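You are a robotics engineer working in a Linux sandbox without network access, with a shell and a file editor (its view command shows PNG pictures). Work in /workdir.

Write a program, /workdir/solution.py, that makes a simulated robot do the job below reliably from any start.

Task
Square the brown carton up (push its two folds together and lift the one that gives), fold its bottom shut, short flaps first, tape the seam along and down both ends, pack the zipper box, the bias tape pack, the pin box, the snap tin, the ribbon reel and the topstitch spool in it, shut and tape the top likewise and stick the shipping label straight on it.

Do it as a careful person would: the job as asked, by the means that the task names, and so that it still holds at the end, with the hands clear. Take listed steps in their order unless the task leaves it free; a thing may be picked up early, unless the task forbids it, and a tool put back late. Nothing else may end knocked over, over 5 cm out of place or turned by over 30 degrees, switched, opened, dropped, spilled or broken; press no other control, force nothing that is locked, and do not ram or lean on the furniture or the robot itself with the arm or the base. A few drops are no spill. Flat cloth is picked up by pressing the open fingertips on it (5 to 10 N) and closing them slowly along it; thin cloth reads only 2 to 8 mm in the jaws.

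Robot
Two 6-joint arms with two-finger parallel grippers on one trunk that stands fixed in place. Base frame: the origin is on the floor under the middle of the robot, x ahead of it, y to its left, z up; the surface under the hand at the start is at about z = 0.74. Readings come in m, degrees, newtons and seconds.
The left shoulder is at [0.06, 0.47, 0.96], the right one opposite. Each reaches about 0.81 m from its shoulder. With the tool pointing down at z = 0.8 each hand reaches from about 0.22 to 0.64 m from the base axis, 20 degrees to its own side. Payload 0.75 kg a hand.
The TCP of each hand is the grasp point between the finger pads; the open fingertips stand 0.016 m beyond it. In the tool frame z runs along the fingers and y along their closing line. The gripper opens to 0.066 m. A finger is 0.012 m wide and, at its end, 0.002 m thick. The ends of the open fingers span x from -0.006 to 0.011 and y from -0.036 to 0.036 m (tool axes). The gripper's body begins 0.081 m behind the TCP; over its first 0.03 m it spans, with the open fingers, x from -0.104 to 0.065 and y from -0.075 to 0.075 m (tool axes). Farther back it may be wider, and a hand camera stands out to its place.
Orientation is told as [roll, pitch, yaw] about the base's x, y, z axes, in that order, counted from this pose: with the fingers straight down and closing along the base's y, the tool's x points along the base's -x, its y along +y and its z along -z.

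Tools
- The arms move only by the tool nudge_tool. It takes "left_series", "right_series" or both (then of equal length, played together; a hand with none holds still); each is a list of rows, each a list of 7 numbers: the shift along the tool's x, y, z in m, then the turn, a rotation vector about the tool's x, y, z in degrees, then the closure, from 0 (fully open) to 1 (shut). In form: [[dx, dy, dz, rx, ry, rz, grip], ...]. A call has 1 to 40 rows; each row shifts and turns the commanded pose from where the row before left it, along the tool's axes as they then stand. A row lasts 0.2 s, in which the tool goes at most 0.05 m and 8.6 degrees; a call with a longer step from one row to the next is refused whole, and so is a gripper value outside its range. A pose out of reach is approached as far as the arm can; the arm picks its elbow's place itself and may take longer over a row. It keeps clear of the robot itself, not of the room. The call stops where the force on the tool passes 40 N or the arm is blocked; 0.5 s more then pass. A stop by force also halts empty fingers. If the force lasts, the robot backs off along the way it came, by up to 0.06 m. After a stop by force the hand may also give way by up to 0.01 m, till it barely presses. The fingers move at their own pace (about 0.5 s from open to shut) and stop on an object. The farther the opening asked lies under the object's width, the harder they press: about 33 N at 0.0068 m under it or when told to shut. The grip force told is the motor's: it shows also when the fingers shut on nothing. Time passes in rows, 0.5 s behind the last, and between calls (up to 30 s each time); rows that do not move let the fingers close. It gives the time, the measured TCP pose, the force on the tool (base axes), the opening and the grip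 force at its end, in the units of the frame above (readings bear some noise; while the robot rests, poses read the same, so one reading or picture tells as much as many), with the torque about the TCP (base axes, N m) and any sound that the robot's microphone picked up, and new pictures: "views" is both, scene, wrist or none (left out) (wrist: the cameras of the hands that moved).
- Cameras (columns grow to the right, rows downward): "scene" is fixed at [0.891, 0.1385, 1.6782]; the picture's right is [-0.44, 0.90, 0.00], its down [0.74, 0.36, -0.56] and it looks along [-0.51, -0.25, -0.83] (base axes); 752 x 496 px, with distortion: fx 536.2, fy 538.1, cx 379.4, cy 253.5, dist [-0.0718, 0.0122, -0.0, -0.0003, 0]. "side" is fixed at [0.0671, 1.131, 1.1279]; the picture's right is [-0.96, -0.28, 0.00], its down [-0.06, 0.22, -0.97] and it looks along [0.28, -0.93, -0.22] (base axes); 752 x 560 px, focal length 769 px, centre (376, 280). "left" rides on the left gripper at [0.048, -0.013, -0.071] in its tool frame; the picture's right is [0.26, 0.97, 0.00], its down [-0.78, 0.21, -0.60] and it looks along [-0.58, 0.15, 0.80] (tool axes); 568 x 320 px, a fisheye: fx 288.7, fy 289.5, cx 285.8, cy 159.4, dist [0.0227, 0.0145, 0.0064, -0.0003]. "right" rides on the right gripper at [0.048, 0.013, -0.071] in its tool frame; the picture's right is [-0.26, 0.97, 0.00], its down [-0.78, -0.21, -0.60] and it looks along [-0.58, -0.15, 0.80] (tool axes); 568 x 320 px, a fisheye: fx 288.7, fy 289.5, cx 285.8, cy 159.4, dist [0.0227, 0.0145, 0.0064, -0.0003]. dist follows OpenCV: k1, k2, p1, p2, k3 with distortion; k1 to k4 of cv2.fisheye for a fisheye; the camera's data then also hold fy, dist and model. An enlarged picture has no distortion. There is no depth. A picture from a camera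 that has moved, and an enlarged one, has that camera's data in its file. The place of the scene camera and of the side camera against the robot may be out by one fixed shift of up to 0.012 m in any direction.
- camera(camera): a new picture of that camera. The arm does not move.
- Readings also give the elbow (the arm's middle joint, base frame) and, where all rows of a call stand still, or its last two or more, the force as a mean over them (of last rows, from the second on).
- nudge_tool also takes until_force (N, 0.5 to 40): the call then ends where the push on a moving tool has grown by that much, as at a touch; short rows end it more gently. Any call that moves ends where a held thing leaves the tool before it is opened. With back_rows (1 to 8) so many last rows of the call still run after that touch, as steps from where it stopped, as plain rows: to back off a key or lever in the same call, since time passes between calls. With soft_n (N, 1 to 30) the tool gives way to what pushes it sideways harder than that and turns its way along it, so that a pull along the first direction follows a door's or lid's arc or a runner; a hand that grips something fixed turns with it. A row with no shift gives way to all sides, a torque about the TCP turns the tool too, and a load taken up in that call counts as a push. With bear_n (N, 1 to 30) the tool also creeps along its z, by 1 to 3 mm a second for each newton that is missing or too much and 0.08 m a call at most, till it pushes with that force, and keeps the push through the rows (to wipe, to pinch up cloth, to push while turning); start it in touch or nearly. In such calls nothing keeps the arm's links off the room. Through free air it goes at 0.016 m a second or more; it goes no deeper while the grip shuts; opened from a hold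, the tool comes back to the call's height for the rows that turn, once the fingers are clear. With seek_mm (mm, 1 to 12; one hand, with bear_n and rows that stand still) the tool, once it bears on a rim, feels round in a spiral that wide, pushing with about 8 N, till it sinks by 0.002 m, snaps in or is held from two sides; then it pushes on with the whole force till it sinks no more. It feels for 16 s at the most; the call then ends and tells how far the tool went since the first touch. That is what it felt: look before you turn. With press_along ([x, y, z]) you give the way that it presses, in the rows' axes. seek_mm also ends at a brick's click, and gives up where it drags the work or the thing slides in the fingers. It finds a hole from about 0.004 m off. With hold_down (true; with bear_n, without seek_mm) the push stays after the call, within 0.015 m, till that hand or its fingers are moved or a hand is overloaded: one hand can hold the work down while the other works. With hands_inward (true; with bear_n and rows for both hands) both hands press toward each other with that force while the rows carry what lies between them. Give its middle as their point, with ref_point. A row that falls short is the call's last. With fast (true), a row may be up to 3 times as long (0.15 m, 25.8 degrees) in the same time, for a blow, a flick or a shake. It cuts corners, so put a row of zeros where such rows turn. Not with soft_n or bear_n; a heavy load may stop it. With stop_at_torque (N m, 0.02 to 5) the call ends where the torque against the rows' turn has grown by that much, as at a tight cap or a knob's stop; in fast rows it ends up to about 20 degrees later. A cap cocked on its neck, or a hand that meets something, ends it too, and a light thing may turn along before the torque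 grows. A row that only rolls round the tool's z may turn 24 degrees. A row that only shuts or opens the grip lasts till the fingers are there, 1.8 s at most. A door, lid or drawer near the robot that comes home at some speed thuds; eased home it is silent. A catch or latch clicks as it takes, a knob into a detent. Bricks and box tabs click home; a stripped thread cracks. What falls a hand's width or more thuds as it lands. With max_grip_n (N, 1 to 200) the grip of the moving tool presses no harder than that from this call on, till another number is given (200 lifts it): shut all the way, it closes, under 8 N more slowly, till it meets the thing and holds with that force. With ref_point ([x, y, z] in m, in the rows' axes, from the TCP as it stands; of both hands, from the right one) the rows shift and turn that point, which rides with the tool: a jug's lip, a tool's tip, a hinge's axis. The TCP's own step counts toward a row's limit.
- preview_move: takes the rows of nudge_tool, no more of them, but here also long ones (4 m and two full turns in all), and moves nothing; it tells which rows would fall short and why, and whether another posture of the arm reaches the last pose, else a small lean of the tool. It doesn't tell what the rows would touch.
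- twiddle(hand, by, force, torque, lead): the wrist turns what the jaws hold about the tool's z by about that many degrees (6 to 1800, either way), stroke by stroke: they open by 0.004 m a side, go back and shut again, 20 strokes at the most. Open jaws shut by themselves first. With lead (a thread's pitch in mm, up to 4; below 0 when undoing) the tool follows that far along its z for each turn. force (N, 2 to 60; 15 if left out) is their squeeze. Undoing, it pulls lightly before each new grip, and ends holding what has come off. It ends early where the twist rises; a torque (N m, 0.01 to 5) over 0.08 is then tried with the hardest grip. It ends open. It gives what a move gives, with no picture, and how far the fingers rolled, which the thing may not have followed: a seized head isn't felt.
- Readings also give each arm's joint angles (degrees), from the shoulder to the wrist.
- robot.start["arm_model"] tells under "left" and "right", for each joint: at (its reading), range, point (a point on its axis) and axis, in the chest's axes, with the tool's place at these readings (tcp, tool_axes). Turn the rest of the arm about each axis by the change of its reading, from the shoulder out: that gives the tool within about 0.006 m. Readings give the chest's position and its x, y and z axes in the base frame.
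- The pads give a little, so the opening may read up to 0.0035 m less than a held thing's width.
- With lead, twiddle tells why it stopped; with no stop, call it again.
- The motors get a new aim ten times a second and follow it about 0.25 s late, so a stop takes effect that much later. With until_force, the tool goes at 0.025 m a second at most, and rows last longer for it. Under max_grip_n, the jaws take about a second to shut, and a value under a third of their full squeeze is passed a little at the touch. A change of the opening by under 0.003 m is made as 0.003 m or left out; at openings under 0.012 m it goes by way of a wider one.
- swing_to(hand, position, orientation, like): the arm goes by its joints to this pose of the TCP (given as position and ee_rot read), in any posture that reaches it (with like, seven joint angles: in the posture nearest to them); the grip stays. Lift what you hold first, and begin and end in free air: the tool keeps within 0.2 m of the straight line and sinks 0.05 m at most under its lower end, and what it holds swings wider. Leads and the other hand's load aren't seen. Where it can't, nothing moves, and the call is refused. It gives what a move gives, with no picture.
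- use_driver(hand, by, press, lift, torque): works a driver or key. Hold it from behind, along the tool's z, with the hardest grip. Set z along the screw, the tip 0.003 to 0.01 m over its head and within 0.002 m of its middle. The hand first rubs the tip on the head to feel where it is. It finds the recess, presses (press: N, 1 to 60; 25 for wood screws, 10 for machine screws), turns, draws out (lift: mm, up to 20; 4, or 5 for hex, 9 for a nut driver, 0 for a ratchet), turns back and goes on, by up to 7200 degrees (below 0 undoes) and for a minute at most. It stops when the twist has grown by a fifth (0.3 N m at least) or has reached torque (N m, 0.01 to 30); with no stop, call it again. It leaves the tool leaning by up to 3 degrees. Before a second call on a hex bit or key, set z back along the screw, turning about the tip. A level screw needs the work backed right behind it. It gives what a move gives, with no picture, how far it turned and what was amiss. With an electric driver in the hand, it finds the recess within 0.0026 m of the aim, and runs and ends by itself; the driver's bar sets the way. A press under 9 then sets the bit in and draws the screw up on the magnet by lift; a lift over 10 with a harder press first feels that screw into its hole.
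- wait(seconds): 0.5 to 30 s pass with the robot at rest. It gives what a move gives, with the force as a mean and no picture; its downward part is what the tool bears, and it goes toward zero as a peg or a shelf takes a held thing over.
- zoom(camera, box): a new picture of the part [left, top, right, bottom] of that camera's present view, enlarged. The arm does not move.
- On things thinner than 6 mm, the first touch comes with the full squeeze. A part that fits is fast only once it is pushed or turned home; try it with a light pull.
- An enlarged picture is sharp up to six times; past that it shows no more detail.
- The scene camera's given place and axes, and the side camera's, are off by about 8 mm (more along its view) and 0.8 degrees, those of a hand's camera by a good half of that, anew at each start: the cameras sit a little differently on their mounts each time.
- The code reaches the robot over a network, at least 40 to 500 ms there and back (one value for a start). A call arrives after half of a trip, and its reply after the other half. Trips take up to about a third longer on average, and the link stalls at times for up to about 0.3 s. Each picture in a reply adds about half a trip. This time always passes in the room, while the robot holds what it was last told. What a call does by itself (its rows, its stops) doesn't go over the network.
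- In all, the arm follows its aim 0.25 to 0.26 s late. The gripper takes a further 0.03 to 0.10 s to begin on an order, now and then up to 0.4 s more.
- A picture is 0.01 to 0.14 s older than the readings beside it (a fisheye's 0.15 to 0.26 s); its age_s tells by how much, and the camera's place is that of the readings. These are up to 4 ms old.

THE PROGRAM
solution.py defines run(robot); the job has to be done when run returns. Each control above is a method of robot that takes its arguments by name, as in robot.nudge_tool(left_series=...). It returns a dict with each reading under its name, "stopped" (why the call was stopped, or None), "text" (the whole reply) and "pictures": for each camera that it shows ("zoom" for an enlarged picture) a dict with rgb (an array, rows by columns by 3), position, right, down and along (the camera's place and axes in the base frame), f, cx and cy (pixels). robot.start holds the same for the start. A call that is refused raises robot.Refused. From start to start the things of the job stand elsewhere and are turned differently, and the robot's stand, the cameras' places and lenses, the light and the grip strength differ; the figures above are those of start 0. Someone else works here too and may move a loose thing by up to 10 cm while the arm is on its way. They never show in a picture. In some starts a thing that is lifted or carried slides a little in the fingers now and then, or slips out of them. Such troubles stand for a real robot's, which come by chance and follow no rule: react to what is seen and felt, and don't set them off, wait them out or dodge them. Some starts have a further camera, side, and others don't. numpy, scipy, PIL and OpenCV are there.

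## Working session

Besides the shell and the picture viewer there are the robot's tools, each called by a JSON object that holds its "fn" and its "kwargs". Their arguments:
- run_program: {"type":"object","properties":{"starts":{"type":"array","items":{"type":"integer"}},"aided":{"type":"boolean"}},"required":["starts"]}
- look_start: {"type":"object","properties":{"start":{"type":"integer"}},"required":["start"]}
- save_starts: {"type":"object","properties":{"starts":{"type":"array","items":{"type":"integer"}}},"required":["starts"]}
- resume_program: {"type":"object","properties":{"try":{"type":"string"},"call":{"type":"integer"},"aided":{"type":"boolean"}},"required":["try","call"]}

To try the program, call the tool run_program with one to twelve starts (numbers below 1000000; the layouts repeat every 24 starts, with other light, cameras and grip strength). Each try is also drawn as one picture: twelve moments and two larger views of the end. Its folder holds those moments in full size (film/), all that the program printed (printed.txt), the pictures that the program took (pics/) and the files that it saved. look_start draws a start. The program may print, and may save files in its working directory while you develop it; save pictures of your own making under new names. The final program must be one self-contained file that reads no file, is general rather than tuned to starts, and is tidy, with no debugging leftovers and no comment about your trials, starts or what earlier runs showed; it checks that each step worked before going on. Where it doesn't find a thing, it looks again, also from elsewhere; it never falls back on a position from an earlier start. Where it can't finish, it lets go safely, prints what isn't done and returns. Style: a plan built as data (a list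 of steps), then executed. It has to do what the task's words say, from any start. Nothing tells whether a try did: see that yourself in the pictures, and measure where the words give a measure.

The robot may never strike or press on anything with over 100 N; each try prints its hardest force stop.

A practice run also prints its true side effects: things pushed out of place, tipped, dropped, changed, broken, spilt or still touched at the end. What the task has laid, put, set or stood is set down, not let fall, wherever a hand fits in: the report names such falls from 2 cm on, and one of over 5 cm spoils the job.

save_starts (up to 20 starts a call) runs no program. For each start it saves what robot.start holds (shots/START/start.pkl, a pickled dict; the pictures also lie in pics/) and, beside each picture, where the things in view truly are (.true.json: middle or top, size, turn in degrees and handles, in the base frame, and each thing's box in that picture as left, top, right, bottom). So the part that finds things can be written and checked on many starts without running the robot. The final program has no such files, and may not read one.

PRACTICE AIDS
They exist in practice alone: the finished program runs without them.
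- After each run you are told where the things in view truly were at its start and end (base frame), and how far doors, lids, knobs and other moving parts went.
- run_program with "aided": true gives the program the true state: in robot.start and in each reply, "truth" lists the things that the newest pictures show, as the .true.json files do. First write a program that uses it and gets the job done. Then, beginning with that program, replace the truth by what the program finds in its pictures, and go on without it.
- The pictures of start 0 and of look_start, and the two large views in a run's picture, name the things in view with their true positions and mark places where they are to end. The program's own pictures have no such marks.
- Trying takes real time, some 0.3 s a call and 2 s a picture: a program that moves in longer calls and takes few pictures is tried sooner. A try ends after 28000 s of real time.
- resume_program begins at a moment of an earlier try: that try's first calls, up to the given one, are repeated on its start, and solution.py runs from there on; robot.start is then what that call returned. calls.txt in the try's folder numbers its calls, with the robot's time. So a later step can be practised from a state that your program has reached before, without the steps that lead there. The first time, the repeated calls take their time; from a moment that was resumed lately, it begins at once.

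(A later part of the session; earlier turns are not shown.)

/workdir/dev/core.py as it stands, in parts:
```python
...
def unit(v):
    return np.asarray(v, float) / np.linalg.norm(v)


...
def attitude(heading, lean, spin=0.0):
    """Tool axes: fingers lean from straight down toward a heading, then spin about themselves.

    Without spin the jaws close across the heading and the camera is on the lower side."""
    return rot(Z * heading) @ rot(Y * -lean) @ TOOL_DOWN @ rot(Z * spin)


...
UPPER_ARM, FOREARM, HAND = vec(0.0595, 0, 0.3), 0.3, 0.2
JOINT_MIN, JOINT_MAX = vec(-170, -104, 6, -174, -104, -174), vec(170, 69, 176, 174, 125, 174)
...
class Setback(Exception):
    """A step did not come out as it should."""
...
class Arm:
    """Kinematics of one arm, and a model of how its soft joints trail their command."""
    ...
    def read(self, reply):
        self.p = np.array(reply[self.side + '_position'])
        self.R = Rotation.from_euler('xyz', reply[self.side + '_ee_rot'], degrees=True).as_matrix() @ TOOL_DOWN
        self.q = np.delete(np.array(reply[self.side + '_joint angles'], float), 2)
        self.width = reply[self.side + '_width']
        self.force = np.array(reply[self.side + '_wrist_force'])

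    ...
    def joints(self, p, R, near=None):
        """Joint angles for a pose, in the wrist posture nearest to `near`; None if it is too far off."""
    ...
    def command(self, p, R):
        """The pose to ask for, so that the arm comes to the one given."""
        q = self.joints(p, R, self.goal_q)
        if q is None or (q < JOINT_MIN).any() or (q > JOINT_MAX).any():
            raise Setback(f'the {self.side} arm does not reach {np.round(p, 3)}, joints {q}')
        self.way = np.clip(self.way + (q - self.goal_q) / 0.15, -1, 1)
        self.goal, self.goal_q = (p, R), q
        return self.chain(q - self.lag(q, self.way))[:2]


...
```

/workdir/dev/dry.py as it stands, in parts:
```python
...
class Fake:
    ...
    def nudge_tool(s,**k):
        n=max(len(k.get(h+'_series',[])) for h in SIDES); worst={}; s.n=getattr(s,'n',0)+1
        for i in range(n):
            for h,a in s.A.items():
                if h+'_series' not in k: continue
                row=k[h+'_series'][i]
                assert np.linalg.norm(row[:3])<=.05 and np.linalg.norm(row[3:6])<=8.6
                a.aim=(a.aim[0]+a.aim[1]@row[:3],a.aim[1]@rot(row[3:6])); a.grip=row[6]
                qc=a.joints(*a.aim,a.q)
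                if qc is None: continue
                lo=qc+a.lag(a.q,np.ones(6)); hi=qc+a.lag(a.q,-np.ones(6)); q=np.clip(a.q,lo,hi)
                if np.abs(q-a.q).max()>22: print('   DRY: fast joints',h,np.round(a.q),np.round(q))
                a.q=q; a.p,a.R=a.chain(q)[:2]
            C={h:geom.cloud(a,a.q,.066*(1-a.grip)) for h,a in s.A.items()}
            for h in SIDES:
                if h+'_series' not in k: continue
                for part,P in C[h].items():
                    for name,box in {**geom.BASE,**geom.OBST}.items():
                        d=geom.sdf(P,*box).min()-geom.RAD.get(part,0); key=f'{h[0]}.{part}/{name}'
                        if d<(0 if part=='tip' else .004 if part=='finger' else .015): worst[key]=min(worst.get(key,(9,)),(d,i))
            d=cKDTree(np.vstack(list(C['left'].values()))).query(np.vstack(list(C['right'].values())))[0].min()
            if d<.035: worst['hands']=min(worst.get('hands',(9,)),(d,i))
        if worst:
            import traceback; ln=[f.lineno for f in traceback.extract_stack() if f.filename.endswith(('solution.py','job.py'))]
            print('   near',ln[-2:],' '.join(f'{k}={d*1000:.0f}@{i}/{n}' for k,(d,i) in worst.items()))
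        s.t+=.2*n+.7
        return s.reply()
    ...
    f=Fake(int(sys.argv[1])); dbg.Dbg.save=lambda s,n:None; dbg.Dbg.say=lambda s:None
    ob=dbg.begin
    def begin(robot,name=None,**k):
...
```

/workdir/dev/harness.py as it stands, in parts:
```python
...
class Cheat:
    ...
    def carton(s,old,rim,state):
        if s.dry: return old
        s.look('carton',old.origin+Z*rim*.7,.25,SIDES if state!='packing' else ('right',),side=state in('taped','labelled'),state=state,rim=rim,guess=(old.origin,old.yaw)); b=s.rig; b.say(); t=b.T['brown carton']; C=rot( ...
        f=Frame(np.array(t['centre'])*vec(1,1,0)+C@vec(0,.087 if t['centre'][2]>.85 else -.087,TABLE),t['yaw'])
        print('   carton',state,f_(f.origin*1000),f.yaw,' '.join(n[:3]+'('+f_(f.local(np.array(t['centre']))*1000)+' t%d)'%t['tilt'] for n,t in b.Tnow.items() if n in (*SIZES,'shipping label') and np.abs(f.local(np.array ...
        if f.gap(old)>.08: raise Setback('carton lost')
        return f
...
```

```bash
        self.rig.move(right=viewing(self.carton(0, 0, 0.04), spot.yaw, 68, 0.3))
        self.carton = self.eyes.carton(self.carton, self.rim, 'packing')

    # ------------------------------------------------------------ the flat carton

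    @staticmethod
    def on_ledge(flat, y, z):
        return at(flat(0.02, y - FLAT_EDGE, z), flat.R @ attitude(80, 45, 90), vec(0, -0.002, 0.016), 1)

    @staticmethod
    def scooping(flat, angle, radius, z):
        place = flat(0.12 + radius * cosd(angle), -0.035, z + radius * sind(angle))
        return at(place, flat.R @ attitude(180, 45, 90), vec(0, -0.0355, 0.016), 0)

    def room_at(self, flat):
        """The least room that the hands and the opening carton have with the carton lying there."""
        reach = min(self.left.slack(*self.on_ledge(flat, 0.019, 0)[:2]), self.left.slack(*self.on_ledge(flat, 0, 0.1)[:2]),
                    self.right.slack(*self.scooping(flat, 145, 0.157, 0)[:2]))
        wall = np.array([flat(LEFT_FOLD - r * cosd(40), y, r * sind(40))
                         for r in (0, 0.04, 0.08, 0.12) for y in np.linspace(-FLAT_EDGE, FLAT_EDGE, 7)])
        roll = flat.local(self.gun(*GUN_ROLL))
        return min(reach + 0.01, self.feeder_clearance(wall), roll[0] - RIGHT_FOLD - 0.15,
                   flat(0.02, -FLAT_EDGE, 0)[0] - 0.28, 0.67 - max(flat(x, FLAT_EDGE, 0)[0] for x in (LEFT_FOLD, RIGHT_FOLD)),
                   -0.04 - flat.origin[1], (flat.yaw + 118) / 400, (-80 - flat.yaw) / 400)

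    def line_up(self):
        """Slides the flat carton under the fingertips to where both hands can work on it."""
        def pressing(flat, sides, z):
            poses = {'left': at(flat(-0.085, -0.025, z), attitude(-55, 42), TIP, 1),
                     'right': at(flat(0.17 if len(sides) == 2 else 0.06, -0.025, z), attitude(35, 15), TIP, 1)}
            return {side: poses[side] for side in sides}

        places = [Frame((x, y, TABLE), yaw) for x in (0.44, 0.46, 0.48) for y in np.arange(-0.23, -0.05, 0.015)
                  for yaw in (-90, -97, -104, -111)]
        goal = max(places, key=lambda place: min(self.room_at(place), 0.025) - 0.02 * place.gap(self.flat)
                   - 0.00003 * abs(place.yaw - self.flat.yaw))
        for _ in range(4):
            self.look_at_flat()
            if self.room_at(self.flat) > min(self.room_at(goal) - 0.008, 0.012):
                return
            both = self.left.reaches(*pressing(self.flat, SIDES, 0.06)['left'][:2])
            sides, end = (SIDES, goal) if both else (('right',), Frame(goal.origin, self.flat.yaw))
            self.rig.move(**together([pressing(self.flat, sides, z) for z in (0.1, 0.03)]))
            self.rig.move(**together([pressing(self.flat.toward(end, share), sides, -0.004)
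                                      for share in np.linspace(0, 1, 5)]), speed=0.06, rest=1, free=())
            self.rig.move(**pressing(end, sides, 0.08), speed=0.1)

    def touch_table(self, side, pose, point):
        """Lowers a fingertip on the table. Returns the height at which it reads there."""
        arm = self.rig.arms[side]
        self.rig.move(**{side: pose(0.02)})
        self.rig.move(**{side: pose(-0.006)}, speed=0.04, free=())
        return (arm.p + arm.R @ point)[2] - TABLE

    def square_up(self):
        """Pushes the folds together, then lifts the right one while the left hand keeps the lower side down."""
        rig, flat = self.rig, self.flat

        def pushing(gap, z):
            return {'left': at(flat(LEFT_FOLD - gap, -0.035, z), attitude(-62, 30), TIP, 1),
                    'right': at(flat(RIGHT_FOLD + gap, -0.035, z), flat.R @ attitude(180, 5, 90), TIP, 1)}

        rig.swing(**pushing(0.02, 0.12))
        rig.move(**pushing(0.02, 0.02))
        rig.move(**together([pushing(0.02, 0), pushing(-0.008, 0), pushing(0.02, 0.003), pushing(0.02, 0.1)]), speed=0.05)
        self.look_at_flat()
        flat = self.flat
        rig.swing(left=self.on_ledge(flat, -0.015, 0.1), right=self.scooping(flat, 0, 0.185, 0.12))
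        floor = self.touch_table('left', lambda z: self.on_ledge(flat, -0.015, z), vec(0, -0.002, 0.016))
        before = self.on_ledge(flat, -0.015, floor + 0.009)
        rig.move(left=before, speed=0.04)
        rig.settle(left=before[:2], within=0.0015)
        self.eyes.peek('ledge', 'left')
        rig.move(left=[self.on_ledge(flat, y, floor + z) for y, z in ((0.008, 0.008), (0.016, 0.002), (0.019, -0.006))],
                 speed=0.03, free=())
        self.flat, self.shear = self.eyes.flat(flat, self.shear)
        flat = self.flat
        floor = self.touch_table('right', lambda z: self.scooping(flat, 0, 0.185, z), vec(0, -0.0355, 0.016))
        rig.move(right=self.scooping(flat, 0, 0.157, floor), speed=0.04, free=())
        rig.move(right=[self.scooping(flat, angle, 0.157, floor) for angle in (8, 16, 25, 35)], speed=0.08, free=())
        self.eyes.peek('lifted', 'left')
        rig.move(right=[self.scooping(flat, angle, 0.157, floor) for angle in range(46, 146, 11)], speed=0.12, free=())
        self.eyes.peek('far', 'left')
        rig.move(right=[self.scooping(flat, angle, 0.157, floor) for angle in range(135, 30, -13)], speed=0.15)
        rig.move(left=[self.on_ledge(flat, -0.03, 0.02), self.on_ledge(flat, -0.06, 0.16)],
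                 right=[self.scooping(flat, 35, 0.2, 0.02), self.scooping(flat, 35, 0.2, 0.14)])
        self.shear = 77

    def stand_up(self):
        """Pinches both short bottom flaps of the lying tube and stands it on the bench, bottom up."""
        def holding(place, tilt, grip, radius=0.055, bends=(0, 0), lean=82, lift=0.0):
            middle = place(0, 0, lift + FLAT_EDGE * sind(tilt) + 0.089 * cosd(tilt))
            B, poses = place.R @ rot(X * -tilt), {}
            for side, end, bend in zip(SIDES, (-1, 1), bends):
                F = rot(Z * end * bend)
                poses[side] = (middle + B @ (vec(end * HALF_LENGTH, -0.05, 0.01) - F @ Y * radius),
                               B @ F @ attitude(90, lean), grip)
            return poses

        rig = self.rig
        self.look_at_flat()
        start = Frame(self.flat(0.099 * cosd(self.shear) / sind(self.shear), 0, 0), self.flat.yaw)
        rig.swing(**holding(start, 25, 0, 0.14, lift=0.03))
        rig.move(**holding(start, 0, 0, 0.112, lean=70, lift=0.01))
        self.eyes.peek('flaps', *SIDES)
        rig.move(**holding(start, 0, 0), speed=0.08)
        rig.move(**holding(start, 0, 1), rest=4, free=(), max_grip_n=FULL_GRIP)
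        self.eyes.peek('pinched')
        path = [holding(Frame(start.toward(BENCH, share).origin, start.toward(BENCH, share ** 2).yaw), 90 * share, 1,
                        bends=(20 * share, 0), lift=0.015) for share in np.linspace(0, 1, 12)]
        rig.move(**together(path), speed=0.1, spin=25, free=())
        rig.move(**holding(BENCH, 90, 1, bends=(20, 0), lift=-0.003), speed=0.04, rest=2, free=())
        rig.move(**holding(BENCH, 90, 0.3, bends=(20, 0)), rest=3)
        rig.move(**holding(BENCH, 90, 0.3, 0.12, bends=(28, 0), lean=90), speed=0.1)
        self.carton, self.rim = BENCH, BOTTOM_UP

    # ------------------------------------------------------------ flaps

    def fold_short_flaps(self):
        def poses(angle, lift=0.0):
            lean = np.interp(angle, (0, 90, 120), (38, 28, 18))
            aside = np.interp(angle, (0, 70), (20, 3))
            R = {'left': self.carton.R @ attitude(0, lean, -90),
                 'right': self.carton.R @ rot(Y * (lean - 12)) @ attitude(90, aside)}
            return {side: at(self.flap_point(False, end, angle, 0.055) + Z * lift, R[side], TIP, 1)
                    for side, end in (('left', -1), ('right', 1))}

        self.look_at_carton('open')
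        self.rig.swing(**poses(-40, 0.08))
        self.rig.move(**poses(-40))
        self.rig.move(**together([poses(angle) for angle in (-10, 20, 45, 70, 90, 115)]), speed=0.1, free=())
        self.rig.move(**together([poses(angle) for angle in (90, 65, 40)] + [poses(20, 0.06)]), speed=0.12)

    def crease_short_flaps(self):
        """Squeezes each short flap toward the inside of its wall, so that it stays down."""
        self.look_at_carton('short folded')
        self.rig.move(left=(vec(0.3, 0.24, 1.05), attitude(-50, 25)))
        for end in (1, -1):
            def jaws(inside, height, width):
                place = self.carton(end * (0.12 - inside + width / 2), 0.012, self.rim + height)
                return at(place, self.carton.R @ attitude(90, 12), TIP, closure(width))

            self.rig.move(right=[jaws(0.045, 0.11, OPENING), jaws(0.045, 0.06, OPENING)])
            self.rig.move(right=jaws(0.045, -0.035, OPENING), speed=0.08, free=())
            self.rig.move(right=[jaws(width / 2 + 0.001, -0.035, width) for width in (0.05, 0.04, 0.03, 0.022)],
                          speed=0.02, rest=3, free=(), max_grip_n=FULL_GRIP)
            self.eyes.peek('shut')
            self.rig.move(right=jaws(0.04, -0.035, OPENING), rest=2, free=())
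            self.rig.move(right=jaws(0.04, 0.11, OPENING), speed=0.12)

    def fold_long_flaps(self, spread):
        """The right hand holds the near flap while the left folds the far one; the left then holds both down."""
        def far(angle, lead=0.004, lift=0.0):
            R = self.carton.R @ rot(X * np.interp(angle, (-40, 20), (-25, 0))) @ attitude(-13, 40)
            return at(self.flap_point(True, 1, angle, 0.065, -0.03, lead) + Z * lift, R, TIP, 1)

        def near(angle, lead=0.004, lift=0.0):
            R = self.carton.R @ attitude(105, np.interp(angle, (-30, 90), (32, 45)), 90)
            return at(self.flap_point(True, -1, angle, 0.062, 0.035, lead) + Z * lift, R, TIP, 1)

        def hold(y, height, grip):
            return self.carton(0.02, y, self.rim + height), self.carton.R @ attitude(90, 0, 90), grip

        def outside(angle, gap, lift=0.0):
            edge = self.flap_point(True, 1, angle, FLAP, -0.03)
            return at(edge + self.carton.R @ vec(0, gap - 0.002, lift - 0.022), far(angle)[1], TIP, 1)

        rig = self.rig
        self.look_at_carton('creased')
        reach = HALF_WIDTH + FLAP * sind(spread)
        depth = FLAP * cosd(spread) - 0.008
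        rig.swing(left=outside(-spread, 0.025, 0.07), right=hold(0.012 - reach, 0.125, 0))
        rig.move(left=outside(-spread, 0.025), right=hold(0.012 - reach, depth, 0), speed=0.1)
        if spread:
            rig.move(left=[outside(-spread * share, -0.008 * (share < 1)) for share in (1, 0.6, 0.3, 0)],
                     right=[hold(0.033 - HALF_WIDTH - FLAP * sind(spread * share) + 0.008 * (share < 1),
                                 depth + (0.062 - depth) * (1 - share), 0) for share in (1, 0.6, 0.3, 0)],
                     speed=0.06, free=())
        rig.move(right=[hold(0.02 * bool(spread) - HALF_WIDTH, 0.06, 0.5), hold(-HALF_WIDTH, 0.058, 1)],
                 speed=0.04, rest=3, free=())
        start, path = self.carton, []
        for share in (0.25, 0.5, 0.75, 1):
            self.carton = start.toward(BENCH, share)
            path.append({'left': outside(0, 0.012), 'right': hold(-HALF_WIDTH, 0.058, 1)})
        rig.move(**together(path), speed=0.06, spin=20, free=())
        self.eyes.peek('pinched', 'left')
        rig.move(left=[far(angle) for angle in (0, 20, 40, 60, 75, 90)] + [far(90, 0.024)], speed=0.1, free=())
        rig.move(right=hold(-HALF_WIDTH, 0.058, 0.3), rest=2, free=())
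        rig.move(right=hold(-HALF_WIDTH - 0.01, 0.125, 0.3))
        rig.swing(right=near(-50, -0.03, 0.085))
        rig.move(right=near(-50, -0.03, 0.02))
        rig.move(right=[near(angle) for angle in (-30, 0, 20, 40, 60, 75, 90)] + [near(90, 0.016)], speed=0.1, free=())
        self.carton = self.eyes.carton(self.carton, self.rim, 'both held')
        R = far(90)[1]
        rig.move(left=[far(90, -0.004), at(self.carton(-0.04, 0, self.rim + 0.009), R, TIP, 0)],
                 speed=0.05, rest=2, free=())
        rig.move(left=at(self.carton(-0.04, 0, self.rim - 0.02), R, TIP, 0), speed=0.05, free=())
        rig.move(right=[near(angle, -0.004) for angle in (70, 40, 0)])
        rig.swing(right=viewing(self.carton(0, 0, self.rim / 2 + 0.03), 55, 45, 0.36))
        self.carton = self.eyes.carton(self.carton, self.rim, 'held')

    def turn_over(self):
        """The left hand rolls the carton by a long top flap: on its side, then with a new grip on its bottom."""
        def holding(place, roll, point, R, grip, lift=0.0):
            B = place.R @ rot(X * roll)
            middle = place(0, 0, lift + 0.0945 * abs(cosd(roll)) + 0.089 * abs(sind(roll)))
            return middle + B @ point, B @ R, grip

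        def by_side(place, roll, x, grip, lift=0.0):
            return holding(place, roll, vec(x, 0.09, -0.0495), attitude(0, 60), grip, lift)

        def by_edge(roll, back, grip, lift=0.0):
            return holding(BENCH, roll, vec(-0.07 - back, HALF_WIDTH, -0.075 - back), rot(X * 180) @ attitude(0, 45),
                           grip, lift)

        def backing(gap, lift=0.0):
            return at(self.carton(HALF_LENGTH + 0.004 + gap, 0.06, 0.088 + lift), attitude(80, 45, 90), TIP, 1)

        rig = self.rig
        self.look_at_carton('taped')
        start = self.carton
        rig.swing(['left'], left=by_side(start, 0, -0.2, 0.25, 0.15), right=backing(0.04, 0.15))
        rig.move(left=by_side(start, 0, -0.17, 0.25, 0.02), right=backing(0.03))
        rig.move(left=by_side(start, 0, -0.15, 0.25), right=backing(-0.004), speed=0.06, free=('left',))
        self.eyes.peek('before', 'left')
        rig.move(left=by_side(start, 0, -0.098, 0.25), right=backing(-0.012), speed=0.04, free=())
        self.eyes.peek('in', 'left')
        rig.move(left=(None, None, 1), rest=3, free=(), max_grip_n=FULL_GRIP)
        self.eyes.peek('pinch')
        rig.move(right=[backing(0.04), backing(0.06, 0.15), (vec(0.45, -0.42, 1.02), attitude(40, 30))])
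        rig.move(left=[by_side(start.toward(BENCH, share), 90 * share, -0.11, 1, 0.004 * min(1, 8 * share, 8 - 8 * share))
                       for share in np.linspace(0, 1, 13)[1:]], speed=0.1, spin=25, rest=2, free=())
        rig.move(left=(None, None, 0.6), rest=2, free=())
        rig.move(left=by_side(BENCH, 90, -0.17, 0.6), speed=0.08)
        rig.move(left=(self.left.p + vec(-0.04, 0.1, 0.06),))
        self.carton = BENCH
        rig.swing(left=by_edge(90, 0.09, 0.4, 0.04), right=viewing(BENCH(0, 0, 0.1), 45, 50, 0.39))
        rig.move(left=by_edge(90, 0.04, 0.4))
        self.eyes.peek('lying', *SIDES)
        rig.move(left=by_edge(90, 0, 0.4), speed=0.08)
        rig.move(left=(None, None, 1), rest=3, free=())
        self.eyes.peek('pinch')
        rig.move(left=[by_edge(roll, 0, 1, 0.004 * (roll < 179)) for roll in np.linspace(90, 180, 12)[1:]],
                 speed=0.1, spin=25, rest=2, free=())
        rig.move(left=(None, None, 0.6), rest=2, free=())
        rig.move(left=by_edge(180, 0.06, 0.6), speed=0.08)
        self.rim = UPRIGHT

    def spread_long_flaps(self):
        """Bends both long flaps outward, so that the hand fits into the carton."""
        def hooks(angle, off, lift=0.0):
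            R = {'left': self.carton.R @ attitude(-5, 38), 'right': self.carton.R @ attitude(90, 10, 90)}
            return {side: at(self.flap_point(True, wall, angle, 0.06, 0, off) + Z * lift, R[side], TIP, 1)
                    for side, wall in (('left', 1), ('right', -1))}

        self.look_at_carton('open')
        self.rig.swing(**hooks(0, 0.018, 0.06))
        self.rig.move(**hooks(0, 0.018), speed=0.08)
        self.rig.move(**together([hooks(angle, -0.004) for angle in (0, -20, -40, -60, -80, -90)]), speed=0.08, free=())
        self.rig.move(**together([hooks(angle, 0.01) for angle in (-70, -50, -30)] + [hooks(-20, 0.01, 0.07)]), speed=0.1)
        self.look_at_carton('spread')
        self.rig.move(left=(vec(0.34, 0.28, 0.98), attitude(-30, 0)))

    # ------------------------------------------------------------ tape

    def gun_path(self):
        """From lying in its place to standing on its nose: turned toward the arm, then rolled up."""
        def nose_down(place, G):
            return vec(place[0], place[1], TABLE + (G @ (GUN_GRIP - GUN_NOSE))[2]), G @ GUN_TO_TOOL

        start, end = self.gun(*GUN_GRIP), self.right.shoulder + rot(Z * GUN_BEARING) @ X * GUN_REACH
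        turn = 180 + GUN_BEARING - self.gun.yaw
        turning = [nose_down(start + (end - start) * share - Y * 0.05 * np.sin(np.pi * share),
                             rot(Z * (self.gun.yaw + share * turn)) @ rot(Y * min(3, 12 * share)))
                   for share in np.linspace(0, 1, 13)]
        rolling = [nose_down(end, rot(Z * (180 + GUN_BEARING)) @ rot(Y * pitch)) for pitch in np.linspace(3, 90, 12)]
        return turning, rolling

    def take_gun(self):
        rig = self.rig
        rig.swing(right=viewing(self.gun(0, 0, 0), self.gun.yaw, 68, 0.3))
        self.gun = self.eyes.gun(self.gun)
        place, R = self.gun(*GUN_GRIP), self.gun.R @ GUN_TO_TOOL
        rig.swing(right=(place + Z * 0.12, R, 0))
        rig.move(right=(place + Z * 0.06, R))
        self.eyes.peek('over gun', 'right')
        rig.move(right=(place, R), speed=0.08)
        rig.settle(right=(place, R))
        rig.move(right=(None, None, 1), rest=4, free=(), max_grip_n=FULL_GRIP)
        turning, rolling = self.gun_path()
        rig.move(right=turning[1:], speed=0.15, free=())
        self.right.weight, self.right.weight_at = 0.6, vec(0.07, -0.02, 0)
        self.roller = GUN_TO_TOOL.T @ (GUN_ROLLER - GUN_GRIP)
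        rig.move(right=rolling[1:], speed=0.15, spin=35, free=())
        rig.move(right=(rolling[-1][0] + Z * (self.rim - 0.08),), speed=0.15, free=())

    def return_gun(self):
        turning, rolling = self.gun_path()
        place, R = rolling[-1]
        self.rig.move(right=[(vec(0.43, -0.25, TABLE + self.rim + 0.26),), (place + Z * (self.rim - 0.03), R),
                             (place + Z * 0.02, R)], speed=0.15, free=())
        self.rig.move(right=[(p + Z * 0.002, R) for p, R in rolling[::-1]], speed=0.15, spin=35, free=())
        self.right.weight = 0.0
        self.rig.move(right=turning[-2::-1], speed=0.15, free=())
        self.rig.move(right=(None, None, 0), rest=3, free=())
        self.rig.move(right=(self.right.goal[0] + Z * 0.12,))
        self.rig.swing(right=viewing(self.gun(0, 0, 0), self.gun.yaw, 68, 0.3))
        self.eyes.gun(self.gun)

    def roll(self, x, z, pitch, y=0.0):
        """The roller's middle at a place by the carton's top face, the gun pitched forward by an angle."""
        G = self.carton.R @ rot(Y * pitch) @ GUN_UPRIGHT
        return at(self.carton(x, y, self.rim + 0.004 + z), G @ GUN_TO_TOOL, self.roller)

    def dab_wall(self, end, x, heights, pitch, y):
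        """Presses the tape on an end wall at each height, as far as it takes for a firm touch."""
        for z in heights:
            self.rig.move(right=self.roll(x + end * 0.024, z, pitch, y), speed=0.06, free=())
            for _ in range(3):
                self.rig.move(right=self.roll(x, z, pitch, y), speed=0.05, rest=1, free=())
                lag = end * (self.carton.local(self.right.p + self.right.R @ self.roller)[0] - x)
                self.eyes.peek(f'dab {x:.3f} {z:.3f} lag {lag:.3f}')
                x -= end * np.clip(0.015 - lag, -0.008, 0.008)
                if lag > 0.012:
                    break
            self.rig.move(right=self.roll(x + end * 0.024, z, pitch, y), speed=0.06, free=())

    def tape_seam(self):
        rig = self.rig
        rig.move(right=[self.roll(0.2, -0.04, 0, -0.08), self.roll(0.17, -0.03, 20), self.roll(0.16, -0.022, 45)],
                 speed=0.12, free=())
        self.roller = self.eyes.roller(self.roller)
        self.dab_wall(1, 0.11, (-0.022, -0.007, 0.008, 0.018), 45, -0.005)
        rig.move(right=[self.roll(0.112, 0.036, 42, -0.01), self.roll(0.111, 0, 36, -0.013),
                        self.roll(0.1, -0.006, 24, -0.013), self.roll(0.08, -0.008, 8, -0.013),
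                        self.roll(0.02, -0.01, -18, -0.013)], speed=0.04, free=())
        self.eyes.peek('half', 'left', 'right')
        R = self.carton.R @ attitude(-53, 50)
        rig.move(left=[at(self.carton(-0.05, 0, self.rim + 0.045), self.left.goal[1], TIP, 0),
                       at(self.carton(-0.04, 0.06, self.rim + 0.045), R, TIP, 1)], speed=0.08)
        rig.move(left=at(self.carton(-0.02, 0.062, self.rim - 0.036), R, TIP, 1), speed=0.05, free=())
        rig.move(right=[self.roll(-0.05, -0.016, -26, -0.014), self.roll(-0.11, -0.018, -30, -0.016),
                        self.roll(-0.135, -0.016, -34, -0.014), self.roll(-0.122, 0.004, -56, -0.012)],
                 speed=0.04, free=())
        self.eyes.peek('end')
        self.dab_wall(-1, -0.094, (0, -0.014, -0.028, -0.042), -60, -0.011)
        rig.move(right=[self.roll(-0.155, -0.04, -35), self.roll(-0.17, 0.1, -10)], speed=0.08, free=())
        rig.move(left=[at(self.carton(-0.02, 0.07, self.rim + 0.06), R, TIP, 1), (vec(0.42, 0.25, 1.05), R)], speed=0.15)

    # ------------------------------------------------------------ label

    def stick_label(self):
        rig = self.rig
        self.look_at_carton('taped')
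        rig.swing(left=viewing(self.label(0, 0, 0), self.label.yaw - 10, 55, 0.24))
        label = self.label = self.eyes.label(self.label)
        R = attitude(label.yaw, 72, 90)
        rig.swing(left=(label(-0.057, 0, 0.05) - R[:, 2] * 0.06, R, 0.55))
        rig.move(left=(label(-0.085, 0, 0.008), R))
        self.eyes.peek('label', 'left')
        rig.move(left=(label(-0.055, 0, 0.003), R), speed=0.06)
        rig.move(left=(None, None, 1), rest=4, free=(), max_grip_n=FULL_GRIP)
        rig.move(left=[(label(-0.055, 0, 0.03), R), (label(-0.045, 0, 0.07), R), (label(-0.045, 0, 0.14), R)],
                 speed=0.06, free=())
        top = Frame(self.carton(0, 0.036, self.rim + 0.004), self.carton.yaw)
        R = top.R @ attitude(0, 72, 90)
        press = top.R @ attitude(90, 35)
        rig.move(left=(top(-0.042, 0, 0.1), R), speed=0.12)
        self.eyes.peek('over', *SIDES)
        rig.swing(right=at(top(0.04, -0.05, 0.09), press, TIP, 0))
        rig.move(left=(top(-0.042, 0, 0.07), R), speed=0.06)
        rig.move(left=[(top(-0.042, 0, 0.056), R), (top(-0.05, 0, 0.035), R), (top(-0.054, 0, 0.02), R)], speed=0.03)
        rig.move(right=[at(top(0.035, 0, 0.05), press, TIP, 1), at(top(0.035, 0, -0.012), press, TIP, 1)],
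                 speed=0.06, free=())
        rig.move(left=(None, None, 0.75), rest=2)
        rig.move(left=[(top(-0.09, 0, 0.025), R), (top(-0.14, 0.02, 0.08), R)], speed=0.05)
        rig.move(right=at(top(0.035, 0, 0.02), press, TIP, 1), speed=0.06)
        for x in (0.015, -0.005, -0.025, -0.045):
            rig.move(right=[at(top(x, 0, z), press, TIP, 1) for z in (0.02, -0.012, -0.012, 0.02)], speed=0.06)
        rig.move(right=at(top(0, -0.03, 0.1), press, TIP, 1))
        self.look_at_carton('labelled')


PLAN = [('survey',), ('clear_table',), ('line_up',), ('square_up',), ('stand_up',),
        ('fold_short_flaps',), ('crease_short_flaps',), ('fold_long_flaps', 0),
        ('take_gun',), ('tape_seam',), ('return_gun',), ('turn_over',), ('spread_long_flaps',),
        *[('pack', name) for name in SLOTS],
        ('fold_short_flaps',), ('crease_short_flaps',), ('fold_long_flaps', 49),
        ('take_gun',), ('tape_seam',), ('return_gun',), ('stick_label',)]
E
python3 - <<'E'
import re
s=open('/workdir/dev/core.py').read()
s=s.replace('''    def lag(self, q, way):''','''    def slack(self, p, R):
        """How much farther out the wrist could be at this pose."""
        return WRIST_REACH - np.linalg.norm(p - HAND * R[:, 2] - self.shoulder)

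    def reaches(self, p, R):
        q = self.joints(p, R)
        return self.slack(p, R) > 0.004 and (q > JOINT_MIN).all() and (q < JOINT_MAX - 1).all()

    def lag(self, q, way):''')
s=s.replace("ROW_SHIFT, ROW_TURN,","WRIST_REACH = 0.593\nROW_SHIFT, ROW_TURN,",1)
open('/workdir/dev/core.py','w').write(s)
E
cat > dev/harness.py <<'E'
"""dev loader: truth eyes that also record the pictures, per-step pickles"""
import sys,os,pickle,traceback,cv2
sys.path.insert(0,'/workdir/dev')
from dbg import *
import dbg, job
from job import *
class Cheat:
    def __init__(s,rig): s.rig=rig; s.dry=type(rig.robot).__name__=='Fake'
    def look(s,tag,P,size=.3,cams=SIDES,side=False,**info):
        b=s.rig
        if s.dry: return
        pics={}; T={}
        for c in cams:
            pics[c]=b.call('camera',camera=c)['pictures'][c]; T.update(b.Tnow)
        for c in ('scene','side')[:1+side] if P is not None else ():
            if c in b.fixed:
                try: pics[c]=b.snap(P,size,c,say=False)['pictures']['zoom']; T.update(b.Tnow)
                except b.robot.Refused: pass
        b.Tnow=T
        pics={c:dict(p,rgb=cv2.imencode('.png',p['rgb'])[1]) for c,p in pics.items()}
        pickle.dump(dict(tag=tag,pics=pics,T=T,Tall=b.T,info=info,arms={h:dict(p=a.p,R=a.R,q=a.q,width=a.width,way=a.way,force=a.force) for h,a in b.arms.items()}),open(f'look{b.n:04d}.pkl','wb'))
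    def gather(s): s.look('survey',None)
    def layout(s):
        b=s.rig
        if not s.dry: b.snap(vec(.48,-.58,.77),.2,say=False); b.snap(vec(.62,.15,.8),.2,say=False)
        else: b.T.setdefault('red tape gun',dict(centre=GUNS(b.T),yaw=10))
        spots=[Frame((x,y,TABLE),0) for x,y in ((.36,.53),(.36,.61),(.36,.69),(.45,.53),(.45,.61),(.45,.69))]
        return {n:s.frame(n) for n in SIZES},s.frame('brown carton'),s.label(None,False),s.gun(None,False),spots
    def frame(s,n): t=s.rig.T[n]; return Frame(vec(*t['centre'][:2],TABLE),t['yaw'])
    def item(s,name,guess,side):
        if s.dry: return guess
        s.look('item',guess.origin,.12,(side,),name=name,hand=side,guess=(guess.origin,guess.yaw))
        if name not in s.rig.Tnow: print('   not seen',name); return guess
        f=s.frame(name); t=s.rig.T[name]; print('   item',name,f_(np.array(t['centre'])*1000),'off',f_((f.origin-guess.origin)*1000),'yaw',t['yaw'],'tilt',t['tilt'])
        return f
    def flat(s,old,shear):
        if s.dry: return getattr(s.rig.job,'dry_flat',old),shear
        s.look('flat',old(.08,0,.03),.33,guess=(old.origin,old.yaw)); b=s.rig; b.say()
        return s.frame('brown carton'),b.T['brown carton left wall']['now']
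    def carton(s,old,rim,state):
        if s.dry: return old
        s.look('carton',old.origin+Z*rim*.7,.25,SIDES if state!='packing' else ('right',),side=state in('taped','labelled'),state=state,rim=rim,guess=(old.origin,old.yaw)); b=s.rig; b.say(); t=b.T['brown carton']; C=rot(Z*t['yaw'])
        f=Frame(np.array(t['centre'])*vec(1,1,0)+C@vec(0,.087 if t['centre'][2]>.85 else -.087,TABLE),t['yaw'])
        print('   carton',state,f_(f.origin*1000),f.yaw,' '.join(n[:3]+'('+f_(f.local(np.array(t['centre']))*1000)+' t%d)'%t['tilt'] for n,t in b.Tnow.items() if n in (*SIZES,'shipping label') and np.abs(f.local(np.array(t['centre']))).max()<.12))
        if f.gap(old)>.08: raise Setback('carton lost')
        return f
    def gun(s,old,look=True):
        if look: s.look('gun',old.origin,.2,('right',))
        t=s.rig.T['red tape gun']
        if not s.dry: print('   gun',t['centre'],t['yaw'],t['tilt'])
        return Frame(vec(*t['centre'][:2],.769),t['yaw'])
    def label(s,old,look=True):
        if look: s.look('label',old.origin,.15,('left',))
        t=s.rig.T['shipping label']; return Frame(t['centre'],t['yaw']+90)
    def roller(s,guess):
        if s.dry: return guess
        s.look('roller',s.rig.right.p+s.rig.right.R@guess*.5,.25); return gun_in_tool(s.rig,GUN_TO_TOOL)[1]
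    def peek(s,tag,*cams):
        if s.dry: return
        b=s.rig; j=b.job; r=b.right
        s.look('peek',j.carton(0,0,j.rim*.7) if j.rim else j.flat(.05,0,.05),.25,cams,what=tag)
        if r.weight:
            L=lambda v:f_((j.carton.local(r.p+r.R@v)-Z*(j.rim+.004))*1000)
            print(f'   [{b.n}] {tag}: read',L(j.roller),'true',L(gun_in_tool(b,GUN_TO_TOOL,False)[1]) if 'red tape gun' in b.Tnow else '?')
        else: b.rep('left',tag,None,TIP); b.rep('right','',None,TIP); b.say()
def GUNS(T):
    l=T['shipping label']['centre']; return [.456+(l[0]-.62),-.546+(l[1]-.21)*.67,.769]
def drive(robot,steps,state=None,setup=None,eyes=Cheat):
    if state and state.endswith('.pkl'):
        d=pickle.load(open('/workdir/runs/'+state,'rb')); b=DRig.__new__(DRig); b.__dict__.update(d['rig']); b.robot=robot
        if type(robot).__name__=='Fake': robot.adopt(b)
        elif 'left_position' in robot.start: b.note(robot.start)
        j=Job(b,eyes(b)); j.__dict__.update(d['job'])
    else:
        b=dbg.begin(robot,state); j=Job(b,eyes(b))
    b.job=j
    if setup: setup(j)
    for k,(name,*args) in enumerate(steps):
        print(f'== {name} {args} call {b.n} t={getattr(b,"reply",{}).get("t",0):.0f}')
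        if j.eyes.dry: scene(j,name)
        try: getattr(j,name)(*args)
        except Exception: traceback.print_exc(limit=-4,file=sys.stdout); return
        if not j.eyes.dry:
            pickle.dump(dict(rig={k:v for k,v in b.__dict__.items() if k not in('robot','reply','job')},job={k:v for k,v in j.__dict__.items() if k not in('rig','eyes','left','right')}),open(f's{b.n}.pkl','wb'))
    print('== end call',b.n)
def scene(j,name):
    geom.OBST.clear(); geom.PAY.clear(); f=j.carton
    if name in('tape_seam','return_gun'): geom.PAY['right']=(geom.GUN-GUN_GRIP)@GUN_TO_TOOL
    if j.label is not None:
        obst(feeder=(j.label(.026,0,-.0375),(.06,.059,.037),j.label.R))
        if name not in('take_gun','tape_seam','return_gun'): obst(roll=(j.gun(*GUN_ROLL),(.048,.048,.029)),handle=(j.gun(-.09,-.017,0),(.06,.011,.018),j.gun.R))
    if name=='line_up':
        places=[Frame((x,y,TABLE),yaw) for x in (.44,.46,.48) for y in np.arange(-.23,-.05,.015) for yaw in (-90,-97,-104,-111)]
        g=max(places,key=lambda p:min(j.room_at(p),.025)-.02*p.gap(j.flat)-.00003*abs(p.yaw-j.flat.yaw)); print('   goal',g.origin,g.yaw,'room %.3f'%j.room_at(g),'from',j.flat.origin,j.flat.yaw,'%.3f'%j.room_at(j.flat))
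        o=j.eyes.flat; n=[0]
        def flat(old,sh):
            n[0]+=1; return (old if n[0]==1 else g),sh
        j.eyes.flat=flat
    if j.rim is None: return
    h=j.rim/2
    if name in('pack','crease_short_flaps','fold_short_flaps'):
        obst(**{f'w{s}':(f(0,s*.087,h),(.12,.002,h),f.R) for s in(1,-1)})
    elif name!='turn_over': obst(box=(f(0,0,h),(.124,.089,h),f.R))
    if name=='pack': obst(**{f'e{s}':(f(s*.122,0,.092),(.002,.083,.092),f.R) for s in(1,-1)})
    if name in('pack','crease_short_flaps','fold_short_flaps'):
        a=-49 if j.rim<.15 else 0
        obst(**{f'f{s}':(j.flap_point(True,s,a,.0415),(.12,.002,.0415),f.R@rot(X*s*a)) for s in(1,-1)})
E
cat > solution.py <<'E'
import sys
sys.path.insert(0,'/workdir/dev')
from harness import *
def run(robot):
    drive(robot,PLAN)
E
time python3 dev/dry.py 23 2>&1 | cut -c1-220 | tail -70
```

```text
/dev/vda        252G  2.2G   80G   3% /
   near [5, 351] l.body/robot=14@0/26 r.body/robot=14@0/26
== fold_short_flaps [] call 52 t=120
   near [5, 371] r.cube/f-1=12@6/11 l.d405/f1=2@10/11 r.d405/f1=5@10/11
   near [5, 372] l.d405/f1=6@0/7 r.cube/f-1=13@3/7
== crease_short_flaps [] call 57 t=140
   near [5, 384] r.cube/f-1=10@4/6 r.d405/f1=12@5/6
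   near [5, 385] r.d405/f1=12@6/9 r.cube/f-1=11@1/9
   near [5, 388] r.d405/f1=12@0/3 r.cube/f-1=10@2/3
   near [5, 389] r.cube/f-1=11@0/7
   near [5, 384] r.cube/f-1=10@6/7 r.d405/f1=11@6/7
   near [5, 385] r.d405/f1=9@0/9 r.cube/f-1=10@0/9
   near [5, 388] r.d405/f1=8@0/3 r.cube/f-1=10@0/3
   near [5, 389] r.cube/f-1=11@0/7
== fold_long_flaps [0] call 69 t=169
   near [5, 427] hands=16@8/10 l.tip/box=-29@9/10 l.finger/box=-17@9/10 l.cube/box=-2@9/10
   near [5, 428] hands=16@0/3
   near [5, 432] r.tip/box=-16@13/14 r.finger/box=-7@13/14
   near [5, 435] l.cube/box=5@0/8 l.tip/box=-20@0/8 l.finger/box=-8@0/8
   near [5, 437] l.tip/box=-27@2/3 l.cube/box=6@2/3 l.finger/box=-15@2/3
== take_gun [] call 84 t=205
== tape_seam [] call 93 t=234
   near [573, 560] r.pay/box=13@2/4
   near [573, 560] r.pay/box=5@0/2
   near [573, 560] r.pay/box=-3@0/2
   near [573, 566] r.pay/box=5@0/2
   near [573, 558] r.pay/box=13@1/2
   near [573, 560] r.pay/box=-12@2/4
   near [573, 560] r.pay/box=-12@0/2
   near [573, 560] r.pay/box=-12@0/2
   near [573, 566] r.pay/box=-12@0/2
   near [573, 558] r.pay/box=-4@0/2
   near [573, 560] r.pay/box=3@0/4
   near [573, 560] r.pay/box=3@0/2
   near [573, 560] r.pay/box=3@0/2
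   near [573, 566] r.pay/box=3@1/2
   near [573, 558] r.pay/box=13@0/1
   near [573, 560] r.pay/box=12@2/4
   near [573, 560] r.pay/box=11@0/2
   near [573, 560] r.pay/box=6@0/2
   near [573, 566] r.pay/box=11@0/2
   near [5, 574] r.pay/box=-0@22/40
   near [5, 574] r.pay/box=8@0/8 hands=20@7/8
   near [5, 579] l.cube/box=5@0/12 l.tip/box=-28@0/12 l.finger/box=-16@0/12 hands=14@5/12
   near [5, 581] l.tip/box=-30@8/9 l.finger/box=-20@8/9 l.rail/box=11@8/9
   near [5, 582] r.pay/box=12@22/35
   near [586, 558] r.pay/box=8@1/2
   near [586, 560] r.pay/box=7@1/4
   near [586, 560] r.pay/box=8@0/2
   near [586, 560] r.pay/box=8@0/2
   near [586, 566] r.pay/box=8@0/2
   near [586, 558] r.pay/box=-6@1/2
   near [586, 560] r.pay/box=-7@1/4
   near [586, 560] r.pay/box=-6@0/2
   near [586, 560] r.pay/box=-6@0/2
   near [586, 566] r.pay/box=-7@0/2
   near [5, 587] r.pay/box=-11@3/17 hands=33@4/17
Traceback (most recent call last):
  File "/workdir/dev/harness.py", line 81, in drive
    try: getattr(j,name)(*args)
         ~~~~~~~~~~~~~~~^^^^^^^
  File "/workdir/dev/job.py", line 588, in tape_seam
    rig.move(left=[at(self.carton(-0.02, 0.07, self.rim + 0.06), R, TIP, 1), (vec(0.42, 0.25, 1.05), R)], speed=0.15)
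    ~~~~~~~~^^^^^^^^^^^^^^^^^^^^^^^^^^^^^^^^^^^^^^^^^^^^^^^^^^^^^^^^^^^^^^^^^^^^^^^^^^^^^^^^^^^^^^^^^^^^^^^^^^^^^^^^^
  File "/workdir/dev/core.py", line 192, in move
    self.add_rows(rows, {side: self.arms[side].command(*between(starts[side], ends[side], step / count))
                               ~~~~~~~~~~~~~~~~~~~~~~~^^^^^^^^^^^^^^^^^^^^^^^^^^^^^^^^^^^^^^^^^^^^^^^^^^
  File "/workdir/dev/core.py", line 141, in command
    raise Setback(f'the {self.side} arm does not reach {np.round(p, 3)}, joints {q}')
core.Setback: the left arm does not reach [ 0.473 -0.077  0.971], joints None
dry ok, t=314
real	0m3.528s
user	0m3.562s
sys	0m0.062s
```

```bash
cd /workdir; python3 - <<'E'
s=open('/workdir/dev/core.py').read()
old=s[s.index("        q = self.joints(p, R, self.goal_q)\n        if q is None or (q < JOINT_MIN)"):s.index("        self.way = np.clip(self.way")]
new='''        inward = unit(self.shoulder - p + HAND * R[:, 2])
        for short in np.arange(0, 0.03, 0.002):
            q = self.joints(p + inward * short, R, self.goal_q)
            if q is not None and (q > JOINT_MIN).all() and (q < JOINT_MAX).all():
                break
        else:
            raise Setback(f'the {self.side} arm does not reach {np.round(p, 3)}')
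        self.short = short
'''
s=s.replace(old,new)
open('/workdir/dev/core.py','w').write(s)
s=open('/workdir/dev/job.py').read()
s=s.replace("R = self.carton.R @ attitude(-53, 50)","R = self.carton.R @ attitude(-47, 50)").replace("self.carton(-0.02, 0.062, self.rim - 0.036)","self.carton(-0.028, 0.062, self.rim - 0.036)").replace("self.carton(-0.02, 0.07, self.rim + 0.06)","self.carton(-0.04, 0.08, self.rim + 0.05)")
open('/workdir/dev/job.py','w').write(s)
s=open('/workdir/dev/dry.py').read()
s=s.replace("if d<(0 if part=='tip' else .004 if part=='finger' else .015): worst","if d<(-1 if name[:3] in('box','tab') and part in('tip','finger','pay') else 0 if part in('tip','finger') else .005): worst")
s=s.replace("if d<.035: worst['hands']","if d<.02: worst['hands']")
s=s.replace("    ob=dbg.begin","""    oc=Arm.command; seen=set()
    def command(a,p,R):
        r=oc(a,p,R)
        if a.short>.001:
            import traceback; ln=tuple(f.lineno for f in traceback.extract_stack() if f.filename.endswith('job.py'))
            if (ln,a.short//.008) not in seen: seen.add((ln,a.short//.008)); print('   short',ln,a.side,'%.0f'%(a.short*1000))
        return r
    Arm.command=command
    ob=dbg.begin""")
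open('/workdir/dev/dry.py','w').write(s)
E
python3 dev/dry.py 23 2>&1 | cut -c1-200
```

```text
== survey [] call 0 t=0
== clear_table [] call 3 t=6
== line_up [] call 22 t=43
   goal [ 0.44  -0.065  0.74 ] -90 room 0.024 from [ 0.477 -0.055  0.74 ] -90.0 0.002
   DRY: fast joints left [ 46.  36.  96.  45.   8. -51.] [ 46.  41.  96.  75.   6. -81.]
   DRY: fast joints left [  51.   41.  100.  139.    4. -143.] [  51.   39.  101.  114.    3. -117.]
   DRY: fast joints left [  51.   39.  101.  114.    3. -117.] [ 51.  36. 101.  73.   3. -77.]
   DRY: fast joints left [ 51.  36. 101.  73.   3. -77.] [ 51.  34. 101.  43.   4. -46.]
== square_up [] call 27 t=58
   near [309, 291] l.rail/robot=-15@2/3
   near [309, 292] l.rail/robot=-15@0/4 l.body/robot=-7@2/4 l.d405/robot=-3@3/4
   near [5, 311] l.rail/robot=-15@1/2 l.d405/robot=-3@0/2 l.body/robot=-7@1/2
   near [5, 314] l.rail/robot=-9@0/8 l.d405/robot=3@0/8 l.body/robot=-1@0/8
   near [5, 325] l.rail/robot=-30@1/6 l.body/robot=-6@1/6 l.d405/robot=1@1/6
== stand_up [] call 43 t=96
   near [5, 346] l.body/robot=-1@3/4 l.fore/robot=2@3/4 r.body/robot=-1@3/4 r.fore/robot=2@3/4
   near [5, 347] l.body/robot=-1@0/5 l.fore/robot=2@0/5 r.body/robot=-1@0/5 r.fore/robot=2@0/5
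== fold_short_flaps [] call 52 t=120
   near [5, 371] l.d405/f1=2@10/11 r.d405/f1=5@10/11
== crease_short_flaps [] call 57 t=140
== fold_long_flaps [0] call 69 t=169
   near [5, 427] hands=16@8/10 l.cube/box=-2@9/10
   near [5, 428] hands=16@0/3
   near [5, 435] l.cube/box=5@0/8
== take_gun [] call 84 t=205
== tape_seam [] call 93 t=234
   near [5, 574] hands=20@7/8
   near [5, 579] hands=14@5/11
== return_gun [] call 141 t=317
   DRY: fast joints right [ 52. -16. 117.  39. -15. -48.] [ 46. -19. 120.  16. -13. -26.]
   DRY: fast joints right [ 46. -19. 120.  16. -13. -26.] [ 40. -20. 122. -12. -13.   2.]
   DRY: fast joints right [ 40. -20. 122. -12. -13.   2.] [ 34. -21. 124. -35. -16.  24.]
== turn_over [] call 148 t=347
== spread_long_flaps [] call 166 t=399
Traceback (most recent call last):
  File "/workdir/dev/harness.py", line 81, in drive
    try: getattr(j,name)(*args)
         ~~~~~~~~~~~~~~~^^^^^^^
  File "/workdir/dev/job.py", line 497, in spread_long_flaps
    self.rig.swing(**hooks(0, 0.018, 0.06))
    ~~~~~~~~~~~~~~^^^^^^^^^^^^^^^^^^^^^^^^^
  File "/workdir/dev/core.py", line 218, in swing
    raise Setback('a hand does not reach its place')
core.Setback: a hand does not reach its place
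dry ok, t=402
```

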